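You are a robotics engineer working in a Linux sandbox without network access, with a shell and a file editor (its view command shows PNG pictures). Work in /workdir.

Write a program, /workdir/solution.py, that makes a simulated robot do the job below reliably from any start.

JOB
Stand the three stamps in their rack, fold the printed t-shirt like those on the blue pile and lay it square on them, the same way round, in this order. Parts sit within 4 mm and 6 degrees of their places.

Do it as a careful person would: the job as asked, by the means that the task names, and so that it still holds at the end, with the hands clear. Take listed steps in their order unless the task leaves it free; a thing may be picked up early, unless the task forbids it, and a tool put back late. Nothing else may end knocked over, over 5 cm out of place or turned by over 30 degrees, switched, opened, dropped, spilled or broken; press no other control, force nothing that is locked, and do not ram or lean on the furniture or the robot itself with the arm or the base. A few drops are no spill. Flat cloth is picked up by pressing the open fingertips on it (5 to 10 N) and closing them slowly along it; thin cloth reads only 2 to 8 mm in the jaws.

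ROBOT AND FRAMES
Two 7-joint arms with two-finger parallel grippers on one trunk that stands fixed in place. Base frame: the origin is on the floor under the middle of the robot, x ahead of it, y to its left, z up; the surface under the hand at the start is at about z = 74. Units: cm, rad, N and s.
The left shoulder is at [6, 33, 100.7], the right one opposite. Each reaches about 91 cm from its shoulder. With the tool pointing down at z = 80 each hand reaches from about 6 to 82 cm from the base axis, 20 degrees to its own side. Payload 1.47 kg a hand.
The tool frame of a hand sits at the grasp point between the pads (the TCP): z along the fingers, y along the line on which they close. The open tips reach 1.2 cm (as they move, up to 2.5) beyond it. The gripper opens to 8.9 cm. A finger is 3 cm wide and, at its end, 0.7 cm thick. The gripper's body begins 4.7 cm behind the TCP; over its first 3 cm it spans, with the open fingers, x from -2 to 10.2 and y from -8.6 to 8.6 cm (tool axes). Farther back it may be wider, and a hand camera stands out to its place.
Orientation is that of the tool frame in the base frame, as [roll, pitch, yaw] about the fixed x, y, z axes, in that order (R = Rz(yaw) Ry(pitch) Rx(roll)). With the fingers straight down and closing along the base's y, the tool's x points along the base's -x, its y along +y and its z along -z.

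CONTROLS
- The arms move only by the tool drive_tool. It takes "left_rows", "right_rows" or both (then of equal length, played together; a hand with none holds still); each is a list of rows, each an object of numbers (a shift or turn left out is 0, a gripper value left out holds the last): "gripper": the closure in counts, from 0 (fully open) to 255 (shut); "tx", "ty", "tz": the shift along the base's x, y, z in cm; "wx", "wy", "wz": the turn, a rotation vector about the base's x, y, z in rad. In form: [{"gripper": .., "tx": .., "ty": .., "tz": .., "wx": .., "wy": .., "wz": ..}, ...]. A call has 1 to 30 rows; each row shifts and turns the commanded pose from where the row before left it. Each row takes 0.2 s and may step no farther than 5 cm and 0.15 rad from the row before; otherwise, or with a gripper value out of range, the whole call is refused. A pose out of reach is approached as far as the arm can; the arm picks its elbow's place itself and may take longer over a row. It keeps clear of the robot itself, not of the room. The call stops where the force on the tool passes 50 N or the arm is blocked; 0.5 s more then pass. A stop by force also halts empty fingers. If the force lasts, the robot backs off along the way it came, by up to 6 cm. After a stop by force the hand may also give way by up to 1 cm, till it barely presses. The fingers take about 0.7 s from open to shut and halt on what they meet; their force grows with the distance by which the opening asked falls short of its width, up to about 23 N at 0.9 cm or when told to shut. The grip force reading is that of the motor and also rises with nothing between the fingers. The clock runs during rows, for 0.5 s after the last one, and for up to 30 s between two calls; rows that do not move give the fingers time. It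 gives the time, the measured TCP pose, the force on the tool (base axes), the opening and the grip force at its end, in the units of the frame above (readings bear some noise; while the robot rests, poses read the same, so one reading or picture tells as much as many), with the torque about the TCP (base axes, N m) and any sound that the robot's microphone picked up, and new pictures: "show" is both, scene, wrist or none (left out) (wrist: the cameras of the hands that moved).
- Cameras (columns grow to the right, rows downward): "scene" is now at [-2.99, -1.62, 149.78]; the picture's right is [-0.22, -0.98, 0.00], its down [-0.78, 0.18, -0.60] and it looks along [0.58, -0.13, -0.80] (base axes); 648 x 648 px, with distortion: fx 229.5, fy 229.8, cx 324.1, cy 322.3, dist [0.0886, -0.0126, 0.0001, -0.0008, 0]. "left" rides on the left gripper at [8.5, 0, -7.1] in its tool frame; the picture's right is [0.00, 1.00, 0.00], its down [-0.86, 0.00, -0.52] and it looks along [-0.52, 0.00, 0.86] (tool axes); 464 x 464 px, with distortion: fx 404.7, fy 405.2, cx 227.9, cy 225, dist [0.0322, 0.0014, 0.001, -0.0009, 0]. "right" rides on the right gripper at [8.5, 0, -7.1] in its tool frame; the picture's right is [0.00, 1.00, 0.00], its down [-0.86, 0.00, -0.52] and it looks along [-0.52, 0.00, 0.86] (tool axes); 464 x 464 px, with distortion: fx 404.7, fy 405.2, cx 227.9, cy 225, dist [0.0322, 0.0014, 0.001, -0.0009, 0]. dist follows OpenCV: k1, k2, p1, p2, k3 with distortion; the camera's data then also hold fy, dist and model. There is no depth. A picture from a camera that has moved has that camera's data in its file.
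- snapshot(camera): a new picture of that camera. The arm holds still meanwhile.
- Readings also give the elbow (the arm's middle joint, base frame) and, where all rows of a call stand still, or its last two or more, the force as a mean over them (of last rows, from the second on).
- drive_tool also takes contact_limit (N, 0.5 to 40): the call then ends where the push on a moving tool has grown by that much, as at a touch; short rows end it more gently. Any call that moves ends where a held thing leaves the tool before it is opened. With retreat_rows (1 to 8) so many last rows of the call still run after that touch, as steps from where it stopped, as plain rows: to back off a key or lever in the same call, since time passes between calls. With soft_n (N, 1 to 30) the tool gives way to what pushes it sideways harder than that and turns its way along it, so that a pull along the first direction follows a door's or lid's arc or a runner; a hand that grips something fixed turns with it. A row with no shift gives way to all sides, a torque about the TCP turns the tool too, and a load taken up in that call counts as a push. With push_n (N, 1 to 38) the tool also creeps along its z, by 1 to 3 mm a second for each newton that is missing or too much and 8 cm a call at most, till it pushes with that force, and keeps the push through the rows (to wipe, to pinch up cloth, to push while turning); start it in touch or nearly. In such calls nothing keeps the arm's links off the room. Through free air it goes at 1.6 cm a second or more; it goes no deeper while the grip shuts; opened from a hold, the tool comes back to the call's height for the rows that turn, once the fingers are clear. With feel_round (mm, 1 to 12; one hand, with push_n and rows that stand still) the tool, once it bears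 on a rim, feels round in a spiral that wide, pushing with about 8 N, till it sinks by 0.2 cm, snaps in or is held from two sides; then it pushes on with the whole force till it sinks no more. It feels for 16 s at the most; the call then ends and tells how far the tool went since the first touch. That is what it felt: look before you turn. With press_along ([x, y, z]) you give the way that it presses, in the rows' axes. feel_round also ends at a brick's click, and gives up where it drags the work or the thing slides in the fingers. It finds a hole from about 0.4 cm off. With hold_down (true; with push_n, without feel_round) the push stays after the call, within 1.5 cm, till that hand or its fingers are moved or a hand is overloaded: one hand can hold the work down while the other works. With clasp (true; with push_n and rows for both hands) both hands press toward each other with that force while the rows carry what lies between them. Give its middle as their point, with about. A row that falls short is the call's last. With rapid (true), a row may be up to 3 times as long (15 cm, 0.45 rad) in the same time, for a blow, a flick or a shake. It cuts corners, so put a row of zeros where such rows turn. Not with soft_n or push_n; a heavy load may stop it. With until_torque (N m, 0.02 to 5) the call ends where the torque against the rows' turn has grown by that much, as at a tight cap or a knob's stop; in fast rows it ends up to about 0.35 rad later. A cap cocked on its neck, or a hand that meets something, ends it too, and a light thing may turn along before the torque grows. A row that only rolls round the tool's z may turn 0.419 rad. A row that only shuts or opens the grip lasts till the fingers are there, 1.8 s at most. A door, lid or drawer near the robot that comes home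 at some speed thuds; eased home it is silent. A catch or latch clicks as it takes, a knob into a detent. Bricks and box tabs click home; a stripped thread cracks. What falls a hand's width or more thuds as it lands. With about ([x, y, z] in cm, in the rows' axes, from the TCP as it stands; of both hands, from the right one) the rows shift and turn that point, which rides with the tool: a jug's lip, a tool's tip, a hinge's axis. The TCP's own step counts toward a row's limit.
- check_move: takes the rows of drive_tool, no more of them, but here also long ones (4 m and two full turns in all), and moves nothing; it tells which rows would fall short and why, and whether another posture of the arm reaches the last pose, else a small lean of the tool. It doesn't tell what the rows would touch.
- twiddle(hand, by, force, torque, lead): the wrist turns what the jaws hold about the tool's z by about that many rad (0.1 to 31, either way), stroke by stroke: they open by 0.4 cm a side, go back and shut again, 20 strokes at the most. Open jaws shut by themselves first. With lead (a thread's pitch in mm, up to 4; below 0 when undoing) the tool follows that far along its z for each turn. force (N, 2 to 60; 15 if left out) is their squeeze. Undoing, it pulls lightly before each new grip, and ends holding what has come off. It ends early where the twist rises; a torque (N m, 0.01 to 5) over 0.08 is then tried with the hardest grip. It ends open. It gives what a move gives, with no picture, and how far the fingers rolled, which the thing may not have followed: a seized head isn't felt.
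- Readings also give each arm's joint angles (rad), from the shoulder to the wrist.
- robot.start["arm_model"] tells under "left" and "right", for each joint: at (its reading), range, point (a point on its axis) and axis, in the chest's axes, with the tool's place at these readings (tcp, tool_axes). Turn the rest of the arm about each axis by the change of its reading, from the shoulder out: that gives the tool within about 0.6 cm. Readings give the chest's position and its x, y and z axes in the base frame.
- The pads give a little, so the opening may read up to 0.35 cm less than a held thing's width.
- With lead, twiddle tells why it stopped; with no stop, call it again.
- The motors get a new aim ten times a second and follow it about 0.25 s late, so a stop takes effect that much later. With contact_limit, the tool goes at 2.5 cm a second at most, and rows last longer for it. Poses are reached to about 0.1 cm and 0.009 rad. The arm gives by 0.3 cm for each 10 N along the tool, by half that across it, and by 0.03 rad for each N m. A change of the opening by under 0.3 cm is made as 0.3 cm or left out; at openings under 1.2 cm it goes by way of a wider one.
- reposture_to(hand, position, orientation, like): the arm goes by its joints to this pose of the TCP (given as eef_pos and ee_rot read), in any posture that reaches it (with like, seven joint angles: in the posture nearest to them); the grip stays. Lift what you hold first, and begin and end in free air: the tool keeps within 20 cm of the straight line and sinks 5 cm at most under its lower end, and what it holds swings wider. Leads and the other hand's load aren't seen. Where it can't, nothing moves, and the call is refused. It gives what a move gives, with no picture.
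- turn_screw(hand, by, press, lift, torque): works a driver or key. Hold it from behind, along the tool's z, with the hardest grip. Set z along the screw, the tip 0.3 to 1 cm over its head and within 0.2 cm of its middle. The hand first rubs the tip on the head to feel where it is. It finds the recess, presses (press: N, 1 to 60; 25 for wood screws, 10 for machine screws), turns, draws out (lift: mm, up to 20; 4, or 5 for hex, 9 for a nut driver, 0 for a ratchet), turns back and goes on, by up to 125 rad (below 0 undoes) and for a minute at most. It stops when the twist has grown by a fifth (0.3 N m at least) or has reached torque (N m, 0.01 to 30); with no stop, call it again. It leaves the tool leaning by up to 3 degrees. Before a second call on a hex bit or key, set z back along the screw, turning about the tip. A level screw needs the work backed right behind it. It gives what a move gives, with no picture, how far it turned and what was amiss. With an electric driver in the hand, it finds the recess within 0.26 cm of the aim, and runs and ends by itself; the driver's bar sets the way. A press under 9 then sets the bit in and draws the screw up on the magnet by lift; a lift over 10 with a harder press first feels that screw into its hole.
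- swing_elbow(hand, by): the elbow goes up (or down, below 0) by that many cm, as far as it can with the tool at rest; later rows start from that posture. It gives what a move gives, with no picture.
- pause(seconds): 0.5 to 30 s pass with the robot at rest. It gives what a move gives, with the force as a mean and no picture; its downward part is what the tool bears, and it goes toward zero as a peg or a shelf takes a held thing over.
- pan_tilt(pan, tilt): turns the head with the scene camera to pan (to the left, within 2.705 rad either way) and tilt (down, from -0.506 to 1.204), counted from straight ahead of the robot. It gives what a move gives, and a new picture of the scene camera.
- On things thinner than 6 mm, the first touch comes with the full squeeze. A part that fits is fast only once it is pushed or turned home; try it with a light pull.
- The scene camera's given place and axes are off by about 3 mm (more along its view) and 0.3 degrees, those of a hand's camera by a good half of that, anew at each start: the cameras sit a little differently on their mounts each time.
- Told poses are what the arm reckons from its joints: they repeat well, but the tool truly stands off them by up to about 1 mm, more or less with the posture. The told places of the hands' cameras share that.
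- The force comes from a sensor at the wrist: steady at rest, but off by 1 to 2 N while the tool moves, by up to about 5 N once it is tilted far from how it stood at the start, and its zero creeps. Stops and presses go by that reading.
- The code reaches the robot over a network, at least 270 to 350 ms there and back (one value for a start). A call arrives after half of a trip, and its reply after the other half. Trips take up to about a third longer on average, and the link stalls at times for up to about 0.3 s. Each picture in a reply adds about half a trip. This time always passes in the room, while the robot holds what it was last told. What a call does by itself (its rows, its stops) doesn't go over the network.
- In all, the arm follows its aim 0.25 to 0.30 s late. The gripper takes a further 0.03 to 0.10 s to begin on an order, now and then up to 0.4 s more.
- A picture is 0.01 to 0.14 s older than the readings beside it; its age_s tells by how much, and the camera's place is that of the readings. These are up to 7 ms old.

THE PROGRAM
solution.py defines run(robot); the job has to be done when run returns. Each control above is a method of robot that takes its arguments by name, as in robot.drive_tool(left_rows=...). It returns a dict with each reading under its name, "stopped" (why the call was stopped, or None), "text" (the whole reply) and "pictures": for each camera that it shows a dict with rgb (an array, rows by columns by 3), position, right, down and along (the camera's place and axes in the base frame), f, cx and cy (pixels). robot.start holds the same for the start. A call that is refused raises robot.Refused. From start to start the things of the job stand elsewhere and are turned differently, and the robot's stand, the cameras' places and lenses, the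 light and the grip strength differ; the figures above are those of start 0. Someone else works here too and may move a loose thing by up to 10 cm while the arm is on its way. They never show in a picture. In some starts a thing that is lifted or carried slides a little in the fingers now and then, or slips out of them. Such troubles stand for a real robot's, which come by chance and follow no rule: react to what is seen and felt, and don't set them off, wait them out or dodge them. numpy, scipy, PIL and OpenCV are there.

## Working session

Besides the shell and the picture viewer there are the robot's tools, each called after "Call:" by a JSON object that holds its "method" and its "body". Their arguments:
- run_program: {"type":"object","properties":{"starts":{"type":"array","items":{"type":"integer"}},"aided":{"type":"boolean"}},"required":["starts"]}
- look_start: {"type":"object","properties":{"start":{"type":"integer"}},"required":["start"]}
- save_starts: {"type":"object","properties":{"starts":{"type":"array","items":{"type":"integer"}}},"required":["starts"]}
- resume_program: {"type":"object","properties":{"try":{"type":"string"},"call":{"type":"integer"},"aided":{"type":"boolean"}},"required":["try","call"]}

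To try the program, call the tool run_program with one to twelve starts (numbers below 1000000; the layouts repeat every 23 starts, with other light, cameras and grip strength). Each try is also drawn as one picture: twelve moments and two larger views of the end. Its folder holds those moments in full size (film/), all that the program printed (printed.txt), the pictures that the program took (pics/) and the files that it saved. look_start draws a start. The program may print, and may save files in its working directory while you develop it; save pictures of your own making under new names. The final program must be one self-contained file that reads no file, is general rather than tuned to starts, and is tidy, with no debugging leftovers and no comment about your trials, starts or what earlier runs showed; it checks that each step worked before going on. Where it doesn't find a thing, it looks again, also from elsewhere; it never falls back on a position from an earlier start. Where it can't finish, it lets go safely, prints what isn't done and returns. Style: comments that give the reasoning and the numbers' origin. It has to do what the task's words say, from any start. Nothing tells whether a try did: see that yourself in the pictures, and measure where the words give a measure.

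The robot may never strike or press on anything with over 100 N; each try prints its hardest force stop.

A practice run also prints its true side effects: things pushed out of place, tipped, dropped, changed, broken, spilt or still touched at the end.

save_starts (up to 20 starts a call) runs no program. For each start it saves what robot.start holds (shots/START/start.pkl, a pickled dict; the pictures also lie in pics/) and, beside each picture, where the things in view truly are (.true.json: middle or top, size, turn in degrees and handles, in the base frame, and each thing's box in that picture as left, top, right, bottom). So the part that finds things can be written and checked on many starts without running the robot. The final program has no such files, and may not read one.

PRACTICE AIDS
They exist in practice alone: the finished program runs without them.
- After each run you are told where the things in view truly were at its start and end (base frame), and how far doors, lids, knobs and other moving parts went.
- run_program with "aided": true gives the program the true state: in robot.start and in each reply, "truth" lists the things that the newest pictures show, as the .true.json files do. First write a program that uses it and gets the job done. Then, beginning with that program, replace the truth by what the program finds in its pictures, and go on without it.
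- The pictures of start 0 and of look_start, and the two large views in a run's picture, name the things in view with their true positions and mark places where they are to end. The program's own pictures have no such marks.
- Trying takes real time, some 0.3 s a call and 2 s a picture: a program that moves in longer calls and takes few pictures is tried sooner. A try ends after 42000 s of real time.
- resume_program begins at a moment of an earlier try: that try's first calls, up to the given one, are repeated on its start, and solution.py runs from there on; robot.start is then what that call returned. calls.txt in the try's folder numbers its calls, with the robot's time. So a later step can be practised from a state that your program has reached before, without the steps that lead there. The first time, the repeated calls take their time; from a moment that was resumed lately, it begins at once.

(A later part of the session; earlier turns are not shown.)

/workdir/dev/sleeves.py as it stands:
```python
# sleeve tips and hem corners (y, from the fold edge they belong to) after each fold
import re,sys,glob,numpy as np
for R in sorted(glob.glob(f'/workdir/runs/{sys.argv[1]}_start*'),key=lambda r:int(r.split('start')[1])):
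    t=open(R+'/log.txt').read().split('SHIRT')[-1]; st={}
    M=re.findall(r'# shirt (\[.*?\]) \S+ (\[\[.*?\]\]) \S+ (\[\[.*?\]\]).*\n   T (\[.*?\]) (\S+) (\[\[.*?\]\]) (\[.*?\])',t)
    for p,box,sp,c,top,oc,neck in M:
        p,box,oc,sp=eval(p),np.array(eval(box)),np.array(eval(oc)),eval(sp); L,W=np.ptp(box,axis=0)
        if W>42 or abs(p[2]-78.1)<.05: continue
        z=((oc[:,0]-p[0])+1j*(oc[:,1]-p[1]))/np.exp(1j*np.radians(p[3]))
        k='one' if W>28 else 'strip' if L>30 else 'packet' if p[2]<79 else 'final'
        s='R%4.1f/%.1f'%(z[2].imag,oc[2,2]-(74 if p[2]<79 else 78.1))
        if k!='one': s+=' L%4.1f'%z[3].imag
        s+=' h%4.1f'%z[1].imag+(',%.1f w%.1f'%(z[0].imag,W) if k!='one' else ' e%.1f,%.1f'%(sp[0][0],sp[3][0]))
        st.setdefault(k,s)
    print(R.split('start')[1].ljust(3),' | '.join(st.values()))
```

Call:
{"method": "run_program", "body": {"starts": [46,48,51,52,54,56,57,58,62,63,65,67], "aided": true}}

```text
start 46: the program ran to its end; ended at 505 s after 195 calls; force stops 0; side effects: none; picture: runs/022_start46/film.png
truly, at the start (base frame, cm): stamp rack middle [57.5, 13.5, 75.0], turned 180.0 degrees; carved stamp middle [41.9, 6.9, 76.3], turned 143.0 degrees; carved stamp middle [48.8, 26.9, 76.3], turned -168.0 degrees; carved stamp middle [47.8, 16.4, 76.3], turned 112.0 degrees; printed t-shirt middle [60.1, -20.0, 74.2], its own corners (two of the hem, then the upper outer ends) [[37.0, -3.3, 74.2], [37.0, -36.6, 74.2], [71.6, -45.2, 74.3], [71.6, 5.2, 74.3]], the middle of its top edge [80.4, -20.0, 74.2], 100% lying open
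truly, at the end (base frame, cm): stamp rack middle [56.8, 14.0, 75.0], turned -180.0 degrees; carved stamp middle [56.9, 7.7, 77.3], turned -178.0 degrees; carved stamp middle [56.8, 20.2, 77.3], turned 180.0 degrees; carved stamp middle [56.9, 13.9, 77.3], turned 180.0 degrees; printed t-shirt middle [53.0, -59.1, 79.3], its own corners (two of the hem, then the upper outer ends) [[61.0, -56.7, 79.0], [59.3, -67.2, 78.9], [59.2, -58.4, 79.1], [57.0, -64.3, 79.9]], the middle of its top edge [64.6, -59.5, 78.3], 28% lying open; folded blue t-shirt middle [54.7, -59.0, 77.1], turned -92.0 degrees

start 48: the program ran to its end; ended at 527 s after 200 calls; force stops 0; side effects: none; picture: runs/022_start48/film.png
truly, at the start (base frame, cm): stamp rack middle [73.5, 23.8, 75.0], turned -161.0 degrees; carved stamp middle [58.0, 36.3, 76.3], turned -142.0 degrees; carved stamp middle [43.6, 17.3, 76.3], turned -40.0 degrees; carved stamp middle [63.2, 20.9, 76.3], turned 4.0 degrees; printed t-shirt middle [65.1, -15.0, 74.2], its own corners (two of the hem, then the upper outer ends) [[42.0, 1.7, 74.2], [42.0, -31.6, 74.2], [76.6, -40.2, 74.3], [76.6, 10.2, 74.3]], the middle of its top edge [85.4, -15.0, 74.2], 100% lying open
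truly, at the end (base frame, cm): stamp rack middle [72.9, 24.0, 75.0], turned -159.0 degrees; carved stamp middle [70.8, 29.7, 77.3], turned -160.0 degrees; carved stamp middle [75.2, 18.2, 77.3], turned 21.0 degrees; carved stamp middle [73.0, 23.9, 77.3], turned 20.0 degrees; printed t-shirt middle [54.3, -48.8, 79.3], its own corners (two of the hem, then the upper outer ends) [[63.4, -45.4, 79.1], [62.4, -53.5, 79.0], [59.3, -47.8, 78.7], [58.3, -53.8, 79.5]], the middle of its top edge [66.1, -49.3, 78.3], 29% lying open; folded blue t-shirt middle [56.2, -48.6, 77.1], turned -95.0 degrees

start 51: the program ran to its end; ended at 535 s after 199 calls; force stops 0; side effects: none; picture: runs/022_start51/film.png
truly, at the start (base frame, cm): stamp rack middle [73.0, 28.8, 75.0], turned 97.0 degrees; carved stamp middle [49.8, 31.0, 76.3], turned -42.0 degrees; carved stamp middle [47.8, 14.5, 76.3], turned -64.0 degrees; carved stamp middle [58.1, 35.7, 76.3], turned -4.0 degrees; printed t-shirt middle [65.1, -10.0, 74.2], its own corners (two of the hem, then the upper outer ends) [[42.0, 6.7, 74.2], [42.0, -26.6, 74.2], [76.6, -35.2, 74.3], [76.6, 15.2, 74.3]], the middle of its top edge [85.4, -10.0, 74.2], 100% lying open; folded blue t-shirt middle [56.0, -43.9, 77.1], turned -99.0 degrees; folded blue t-shirt middle [56.8, -45.4, 75.0], turned -102.0 degrees
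truly, at the end (base frame, cm): stamp rack middle [71.8, 29.0, 75.0], turned 97.0 degrees; carved stamp middle [65.6, 28.3, 77.3], turned -83.0 degrees; carved stamp middle [71.9, 29.0, 77.3], turned -83.0 degrees; carved stamp middle [77.9, 29.7, 77.3], turned -84.0 degrees; printed t-shirt middle [54.0, -43.5, 79.4], its own corners (two of the hem, then the upper outer ends) [[61.3, -41.4, 79.5], [60.8, -47.5, 79.2], [61.8, -44.0, 78.4], [58.3, -46.9, 79.7]], the middle of its top edge [65.3, -44.1, 78.3], 29% lying open; folded blue t-shirt middle [56.0, -43.9, 77.1], turned -99.0 degrees

start 52: the program ran to its end; ended at 494 s after 189 calls; force stops 0; side effects: none; picture: runs/022_start52/film.png
truly, at the start (base frame, cm): stamp rack middle [71.0, 27.4, 75.0], turned -111.0 degrees; carved stamp middle [70.2, 15.3, 76.3], turned 98.0 degrees; carved stamp middle [57.0, 2.0, 76.3], turned -91.0 degrees; carved stamp middle [51.9, 19.0, 76.3], turned -20.0 degrees; printed t-shirt middle [65.1, -20.0, 74.2], its own corners (two of the hem, then the upper outer ends) [[42.0, -3.3, 74.2], [42.0, -36.6, 74.2], [76.6, -45.2, 74.3], [76.6, 5.2, 74.3]], the middle of its top edge [85.4, -20.0, 74.2], 100% lying open
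truly, at the end (base frame, cm): stamp rack middle [70.5, 27.2, 75.0], turned -111.0 degrees; carved stamp middle [64.8, 29.5, 77.3], turned 69.0 degrees; carved stamp middle [76.3, 25.1, 77.3], turned -110.0 degrees; carved stamp middle [70.6, 27.3, 77.3], turned 69.0 degrees; printed t-shirt middle [58.3, -57.8, 79.3], its own corners (two of the hem, then the upper outer ends) [[66.6, -55.1, 79.3], [66.7, -60.5, 79.1], [63.9, -55.5, 78.6], [62.6, -62.7, 79.5]], the middle of its top edge [70.1, -58.1, 78.3], 28% lying open

start 54: the program ran to its end; ended at 480 s after 179 calls; force stops 0; side effects: none; picture: runs/022_start54/film.png
truly, at the start (base frame, cm): stamp rack middle [45.6, 27.4, 75.0], turned -86.0 degrees; carved stamp middle [43.1, 6.3, 76.3], turned 58.0 degrees; carved stamp middle [40.4, 15.7, 76.3], turned -69.0 degrees; carved stamp middle [60.0, 15.8, 76.3], turned 151.0 degrees; printed t-shirt middle [55.1, -20.0, 74.2], its own corners (two of the hem, then the upper outer ends) [[32.0, -3.3, 74.2], [32.0, -36.6, 74.2], [66.6, -45.2, 74.3], [66.6, 5.2, 74.3]], the middle of its top edge [75.4, -20.0, 74.2], 100% lying open
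truly, at the end (base frame, cm): stamp rack middle [45.2, 27.6, 75.0], turned -87.0 degrees; carved stamp middle [39.1, 27.3, 77.3], turned 94.0 degrees; carved stamp middle [45.3, 27.6, 77.3], turned -86.0 degrees; carved stamp middle [51.4, 27.9, 77.3], turned 93.0 degrees; printed t-shirt middle [45.0, -55.1, 79.4], its own corners (two of the hem, then the upper outer ends) [[53.9, -51.3, 78.9], [53.1, -59.5, 78.9], [51.2, -52.8, 79.1], [48.8, -59.7, 79.4]], the middle of its top edge [56.3, -55.4, 78.3], 28% lying open; folded blue t-shirt middle [46.9, -54.8, 77.1], turned -91.0 degrees; folded blue t-shirt middle [47.9, -55.7, 75.0], turned -93.0 degrees

start 56: the program ran to its end; ended at 473 s after 179 calls; force stops 0; side effects: none; picture: runs/022_start56/film.png
truly, at the start (base frame, cm): stamp rack middle [59.4, 32.5, 75.0], turned 93.0 degrees; carved stamp middle [55.1, 8.2, 76.3], turned -180.0 degrees; carved stamp middle [63.7, 22.2, 76.3], turned -40.0 degrees; carved stamp middle [44.8, 16.0, 76.3], turned -17.0 degrees; printed t-shirt middle [60.1, -15.0, 74.2], its own corners (two of the hem, then the upper outer ends) [[37.0, 1.7, 74.2], [37.0, -31.6, 74.2], [71.6, -40.2, 74.3], [71.6, 10.2, 74.3]], the middle of its top edge [80.4, -15.0, 74.2], 100% lying open
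truly, at the end (base frame, cm): stamp rack middle [59.1, 32.9, 75.0], turned 92.0 degrees; carved stamp middle [53.0, 32.6, 77.3], turned -87.0 degrees; carved stamp middle [65.3, 33.0, 77.3], turned -88.0 degrees; carved stamp middle [59.2, 32.9, 77.3], turned 93.0 degrees; printed t-shirt middle [48.4, -53.0, 79.3], its own corners (two of the hem, then the upper outer ends) [[55.6, -48.5, 79.1], [56.4, -55.7, 79.0], [53.3, -50.2, 79.2], [52.8, -57.3, 79.5]], the middle of its top edge [60.2, -52.4, 78.3], 28% lying open; folded blue t-shirt middle [50.3, -52.8, 77.1], turned -85.0 degrees; folded blue t-shirt middle [51.6, -53.3, 75.0], turned -88.0 degrees

start 57: the program ran to its end; ended at 567 s after 215 calls; force stops 0; side effects: none; picture: runs/022_start57/film.png
truly, at the start (base frame, cm): stamp rack middle [74.0, 19.0, 75.0], turned 53.0 degrees; carved stamp middle [49.0, -3.5, 76.3], turned -133.0 degrees; carved stamp middle [57.9, 0.8, 76.3], turned 102.0 degrees; carved stamp middle [68.4, -9.0, 76.3], turned 162.0 degrees; printed t-shirt middle [70.1, -30.0, 74.2], its own corners (two of the hem, then the upper outer ends) [[47.0, -13.3, 74.2], [47.0, -46.6, 74.2], [81.6, -55.2, 74.3], [81.6, -4.8, 74.3]], the middle of its top edge [90.4, -30.0, 74.2], 100% lying open
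truly, at the end (base frame, cm): stamp rack middle [73.5, 18.8, 75.0], turned 54.0 degrees; carved stamp middle [78.6, 15.2, 77.3], turned -126.0 degrees; carved stamp middle [73.6, 18.7, 77.3], turned 53.0 degrees; carved stamp middle [68.6, 22.4, 77.3], turned -127.0 degrees; printed t-shirt middle [69.2, -68.5, 79.3], its own corners (two of the hem, then the upper outer ends) [[75.8, -65.9, 79.6], [77.4, -71.6, 79.0], [75.5, -67.3, 78.8], [74.0, -73.6, 79.5]], the middle of its top edge [80.8, -69.8, 78.3], 28% lying open

start 58: the program ran to its end; ended at 607 s after 225 calls; force stops 0; side effects: none; picture: runs/022_start58/film.png
truly, at the start (base frame, cm): stamp rack middle [60.7, 19.5, 75.0], turned -86.0 degrees; carved stamp middle [54.4, -5.2, 76.3], turned 171.0 degrees; carved stamp middle [57.5, 3.8, 76.3], turned -52.0 degrees; carved stamp middle [65.1, 4.8, 76.3], turned 38.0 degrees; printed t-shirt middle [70.1, -30.0, 74.2], its own corners (two of the hem, then the upper outer ends) [[47.0, -13.3, 74.2], [47.0, -46.6, 74.2], [81.6, -55.2, 74.3], [81.6, -4.8, 74.3]], the middle of its top edge [90.4, -30.0, 74.2], 100% lying open
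truly, at the end (base frame, cm): stamp rack middle [60.4, 19.8, 75.0], turned -86.0 degrees; carved stamp middle [54.3, 19.3, 77.3], turned -86.0 degrees; carved stamp middle [66.6, 20.1, 77.3], turned -87.0 degrees; carved stamp middle [60.5, 19.7, 77.3], turned 94.0 degrees; printed t-shirt middle [67.9, -69.2, 79.3], its own corners (two of the hem, then the upper outer ends) [[72.5, -65.3, 79.1], [74.2, -74.1, 79.6], [73.1, -64.8, 79.7], [72.9, -72.6, 80.2]], the middle of its top edge [79.3, -70.0, 78.2], 28% lying open

start 62: the program ran to its end; ended at 537 s after 206 calls; force stops 0; side effects: none; picture: runs/022_start62/film.png
truly, at the start (base frame, cm): stamp rack middle [68.9, 18.3, 75.0], turned 54.0 degrees; carved stamp middle [49.3, 23.2, 76.3], turned 99.0 degrees; carved stamp middle [41.3, 29.0, 76.3], turned 113.0 degrees; carved stamp middle [42.4, 15.2, 76.3], turned -172.0 degrees; printed t-shirt middle [60.1, -20.0, 74.2], its own corners (two of the hem, then the upper outer ends) [[37.0, -3.3, 74.2], [37.0, -36.6, 74.2], [71.6, -45.2, 74.3], [71.6, 5.2, 74.3]], the middle of its top edge [80.4, -20.0, 74.2], 100% lying open
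truly, at the end (base frame, cm): stamp rack middle [68.5, 18.4, 75.0], turned 53.0 degrees; carved stamp middle [73.6, 14.6, 77.3], turned 54.0 degrees; carved stamp middle [68.6, 18.3, 77.3], turned 53.0 degrees; carved stamp middle [63.7, 22.0, 77.3], turned -127.0 degrees; printed t-shirt middle [48.2, -61.2, 79.3], its own corners (two of the hem, then the upper outer ends) [[53.3, -55.1, 79.4], [56.6, -61.6, 79.0], [53.0, -56.8, 78.8], [52.7, -64.7, 79.5]], the middle of its top edge [59.2, -57.4, 78.3], 29% lying open; folded blue t-shirt middle [50.1, -60.8, 77.1], turned -74.0 degrees

start 63: the program ran to its end; ended at 497 s after 189 calls; force stops 0; side effects: none; picture: runs/022_start63/film.png
truly, at the start (base frame, cm): stamp rack middle [64.4, 28.6, 75.0], turned -5.0 degrees; carved stamp middle [55.9, 32.5, 76.3], turned -2.0 degrees; carved stamp middle [42.4, 20.5, 76.3], turned 58.0 degrees; carved stamp middle [54.0, 17.4, 76.3], turned 122.0 degrees; printed t-shirt middle [65.1, -10.0, 74.2], its own corners (two of the hem, then the upper outer ends) [[42.0, 6.7, 74.2], [42.0, -26.6, 74.2], [76.6, -35.2, 74.3], [76.6, 15.2, 74.3]], the middle of its top edge [85.4, -10.0, 74.2], 100% lying open
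truly, at the end (base frame, cm): stamp rack middle [63.9, 28.6, 75.0], turned -6.0 degrees; carved stamp middle [64.6, 34.8, 77.3], turned -6.0 degrees; carved stamp middle [64.0, 28.6, 77.3], turned -6.0 degrees; carved stamp middle [63.4, 22.4, 77.3], turned 175.0 degrees; printed t-shirt middle [53.8, -46.9, 79.3], its own corners (two of the hem, then the upper outer ends) [[57.6, -43.1, 79.4], [62.0, -47.0, 78.9], [58.5, -40.9, 79.3], [58.2, -50.7, 79.4]], the middle of its top edge [65.3, -44.2, 78.3], 28% lying open; folded blue t-shirt middle [56.6, -46.6, 77.1], turned -79.0 degrees

start 65: the program ran to its end; ended at 528 s after 199 calls; force stops 0; side effects: none; picture: runs/022_start65/film.png
truly, at the start (base frame, cm): stamp rack middle [60.5, 28.7, 75.0], turned 131.0 degrees; carved stamp middle [49.3, 2.3, 76.3], turned 140.0 degrees; carved stamp middle [71.6, 10.0, 76.3], turned -158.0 degrees; carved stamp middle [67.9, -2.6, 76.3], turned 103.0 degrees; printed t-shirt middle [70.1, -25.0, 74.2], its own corners (two of the hem, then the upper outer ends) [[47.0, -8.3, 74.2], [47.0, -41.6, 74.2], [81.6, -50.2, 74.3], [81.6, 0.2, 74.3]], the middle of its top edge [90.4, -25.0, 74.2], 100% lying open
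truly, at the end (base frame, cm): stamp rack middle [59.7, 28.7, 75.0], turned 130.0 degrees; carved stamp middle [59.8, 28.7, 77.3], turned 130.0 degrees; carved stamp middle [55.1, 24.7, 77.3], turned 131.0 degrees; carved stamp middle [64.6, 32.7, 77.3], turned 130.0 degrees; printed t-shirt middle [67.0, -66.3, 79.3], its own corners (two of the hem, then the upper outer ends) [[72.9, -65.2, 79.3], [73.0, -73.1, 79.1], [73.1, -67.0, 78.7], [70.6, -71.9, 79.5]], the middle of its top edge [78.1, -70.7, 78.3], 29% lying open

start 67: the program ran to its end; ended at 505 s after 192 calls; force stops 0; side effects: none; picture: runs/022_start67/film.png
truly, at the start (base frame, cm): stamp rack middle [59.5, 24.6, 75.0], turned -109.0 degrees; carved stamp middle [37.7, 18.2, 76.3], turned 138.0 degrees; carved stamp middle [66.5, 11.3, 76.3], turned -49.0 degrees; carved stamp middle [39.8, 5.5, 76.3], turned 179.0 degrees; printed t-shirt middle [60.1, -20.0, 74.2], its own corners (two of the hem, then the upper outer ends) [[37.0, -3.3, 74.2], [37.0, -36.6, 74.2], [71.6, -45.2, 74.3], [71.6, 5.2, 74.3]], the middle of its top edge [80.4, -20.0, 74.2], 100% lying open
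truly, at the end (base frame, cm): stamp rack middle [59.3, 24.2, 75.0], turned -108.0 degrees; carved stamp middle [59.4, 24.2, 77.3], turned 71.0 degrees; carved stamp middle [65.3, 22.3, 77.3], turned -108.0 degrees; carved stamp middle [53.5, 26.1, 77.3], turned -109.0 degrees; printed t-shirt middle [49.4, -57.2, 79.4], its own corners (two of the hem, then the upper outer ends) [[54.6, -54.1, 78.7], [57.8, -59.0, 79.1], [53.9, -53.3, 79.5], [54.3, -61.9, 79.5]], the middle of its top edge [61.1, -56.8, 78.3], 27% lying open; folded blue t-shirt middle [51.4, -56.3, 77.1], turned -84.0 degrees; folded blue t-shirt middle [52.8, -56.7, 75.0], turned -87.0 degrees
```

```bash
cd /workdir/dev; python land.py 022 | cut -c10-28,53-; python sleeves.py 022; cd ../runs; for d in $(ls -d 022_start*); do echo "$d $(grep -h 'VARIANT\|# shoulders\|Looking\|Not done\|Traceback' $d/log.txt | cut -c1-60| tr -d '\n#' | tr -s ' ') $(grep -ho 'edges up to.*' $d/log.txt | tail -1| sed 's/[a-z,'"'"']//g'| tr -s ' ') $(grep -h '^   T' $d/log.txt | tail -1 | awk '{print $5}')"; done; cd ../dev; python st.py 022 all -1 6; cp a.png final022.png
```

```text
46  turn 25 side  0 | seen yaw  25 true  27 off  0.4 w 19.4 | c -1.7 -0.1 neck 10.0 -0.1 ax   0 top 81.7
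48  turn 20 side  0 | seen yaw  21 true  24 off -0.0 w 20.1 | c -1.9 -0.4 neck 10.0  0.2 ax   3 top 81.6
51  turn 20 side  0 | seen yaw  20 true  28 off -0.2 w 19.9 | c -2.0 -0.0 neck  9.3  1.1 ax   5 top 82.6
52  turn 25 side 12 | seen yaw  26 true  28 off -0.1 w 18.9 | c -1.4  0.3 neck 10.6  0.7 ax   2 top 81.7
54  turn 20 side  0 | seen yaw  20 true  23 off -0.1 w 18.6 | c -1.9 -0.3 neck  9.4 -0.3 ax  -0 top 82.0
56  turn 20 side  0 | seen yaw  20 true  22 off -0.0 w 18.8 | c -1.9 -0.0 neck 10.0 -0.5 ax  -2 top 81.7
57  turn 75 side 45 | seen yaw  76 true  73 off -0.8 w 18.7 | c -0.9  0.5 neck 10.8  0.2 ax  -1 top 81.8
58  turn 60 side 36 | seen yaw  61 true  57 off -1.0 w 18.9 | c -0.1  0.3 neck 11.4 -0.1 ax  -2 top 82.1
62  turn 20 side  0 | seen yaw  20 true  21 off -0.3 w 19.1 | c -1.9  0.1 neck  9.8  0.8 ax   3 top 81.6
63  turn 20 side  0 | seen yaw  17 true  17 off -0.5 w 17.7 | c -2.8  0.2 neck  9.1  0.7 ax   2 top 81.6
65  turn 70 side 30 | seen yaw  67 true  65 off -0.6 w 18.3 | c -0.7 -1.0 neck 11.2 -2.9 ax  -9 top 81.9
67  turn 20 side  0 | seen yaw  19 true  16 off -1.1 w 18.8 | c -2.1 -0.7 neck  9.7 -1.5 ax  -4 top 82.1
46  R 3.6/0.1 h-5.7 e-8.8,-8.5 | R 1.8/0.1 L-5.4 h-6.6,2.9 w18.3 | R 1.2/1.4 L-5.3 h-8.0,3.1 w19.5 | R 0.9/1.0 L-5.1 h-7.9,2.7 w19.6
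48  R 3.9/0.1 h-2.6 e-8.8,-8.8 | R 2.1/0.1 L-5.6 h-4.4,4.9 w18.4 | R 1.2/0.7 L-5.1 h-4.6,4.9 w20.3 | R 0.6/0.6 L-5.5 h-5.0,3.2 w19.7
51  R 1.3/0.1 h-4.9 e-9.4,-9.4 | R 1.4/0.1 L-2.2 h-3.4,4.1 w19.7 | R 0.2/0.1 L-3.1 h-3.7,3.7 w19.5 | R 1.2/0.4 L-2.7 h-2.5,3.6 w20.8
52  R 4.1/0.1 h-2.5 e-8.5,-8.5 | R 2.8/0.1 L-4.9 h-2.9,3.3 w18.3 | R 2.3/0.5 L-4.9 h-2.8,3.1 w19.0 | R 2.5/0.5 L-4.8 h-2.6,2.8 w19.2
54  R 3.7/0.1 h-2.5 e-8.7,-8.7 | R 2.4/0.1 L-4.0 h-3.6,3.3 w18.4 | R 2.6/0.9 L-4.5 h-4.1,3.9 w18.7 | R 3.1/1.1 L-4.1 h-3.4,4.9 w19.2
56  R 4.4/0.1 h-3.0 e-8.9,-8.8 | R 3.3/0.1 L-4.4 h-2.9,3.5 w18.3 | R 2.4/1.2 L-4.7 h-3.6,3.7 w19.0 | R 2.6/1.1 L-4.6 h-3.0,4.2 w18.8
57  R 2.8/0.1 h-2.4 e-8.6,-8.2 | R 2.3/0.1 L-4.9 h-2.3,3.6 w18.0 | R 2.8/0.7 L-4.1 h-1.5,4.0 w18.5 | R 1.9/0.7 L-4.4 h-2.4,3.3 w18.7
58  R 5.9/0.1 h-6.6 e-7.9,-7.8 | R 6.0/0.1 L-3.6 h-7.5,4.1 w18.2 | R 5.3/1.7 L-2.7 h-3.4,5.1 w19.1 | R 5.1/1.6 L-2.7 h-4.1,4.7 w19.0
62  R 3.0/0.1 h-4.9 e-8.8,-8.8 | R 2.1/0.1 L-4.2 h-5.1,3.4 w18.4 | R 2.8/0.6 L-4.5 h-2.6,4.3 w19.2 | R 3.2/0.7 L-4.4 h-2.5,4.7 w19.4
63  R 4.4/0.1 h-4.3 e-8.3,-8.5 | R 4.0/0.1 L-4.3 h-3.7,2.6 w17.5 | R 5.4/1.3 L-4.2 h-1.0,3.9 w18.1 | R 5.4/1.3 L-4.1 h-1.2,3.5 w18.0
65  R 3.4/0.1 h-3.7 e-8.0,-8.1 | R 1.8/0.1 L-4.6 h-5.4,3.5 w18.1 | R 1.5/0.6 L-4.2 h-3.8,3.1 w18.7 | R 1.8/0.6 L-3.6 h-4.0,3.5 w19.3
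67  R 5.3/0.1 h-1.5 e-7.9,-7.9 | R 4.5/0.1 L-4.7 h-1.9,3.8 w17.9 | R 4.8/1.6 L-4.0 h-1.5,4.4 w18.8 | R 4.0/1.5 L-4.7 h-2.2,3.0 w18.6
022_start46 VARIANT {'lines': (-8.65, 8.65)} shoulders -10.33 9.26  0.9 0.9 0.7 . 81.2
022_start48 VARIANT {'lines': (-8.65, 8.65)} shoulders -10.36 9.47  1.0 0.9 1.7 . 81.3
022_start51 VARIANT {'lines': (-8.55, 8.9)} shoulders -9.8 10.97  1.5 1.9 1.1 . 82.6
022_start52 VARIANT {'lines': (-8.65, 8.65)} shoulders -9.3 10.11  0.7 0.5 1.1 . 81.4
022_start54 VARIANT {'lines': (-8.65, 8.65)} shoulders -10.12 9.07  0.7 0.3 1.6 . 81.9
022_start56 VARIANT {'lines': (-8.55, 8.9)} shoulders -9.9 9.22  0.9 0.7 1.2 . 81.1
022_start57 VARIANT {'lines': (-8.65, 8.65)} shoulders -8.72 10.11  0.7 0.4 0.4 . 81.2
022_start58 VARIANT {'lines': (-8.55, 8.9)} shoulders -8.96 10.4  0.9 0.5 0.6 . 81.6
022_start62 VARIANT {'lines': (-8.65, 8.65)} shoulders -9.31 10.11  1.0 0.9 1.3 . 81.3
022_start63 VARIANT {'lines': (-8.65, 8.65)} shoulders -8.67 9.29  1.5 0.7 1.7 . 81.4
022_start65 VARIANT {'lines': (-8.65, 8.65)} shoulders -10.95 8.47  1.5 1.2 0.8 . 81.3
022_start67 VARIANT {'lines': (-8.4, 8.9)} shoulders -9.89 8.66  0.8 0.2 1.6 . 81.8
```

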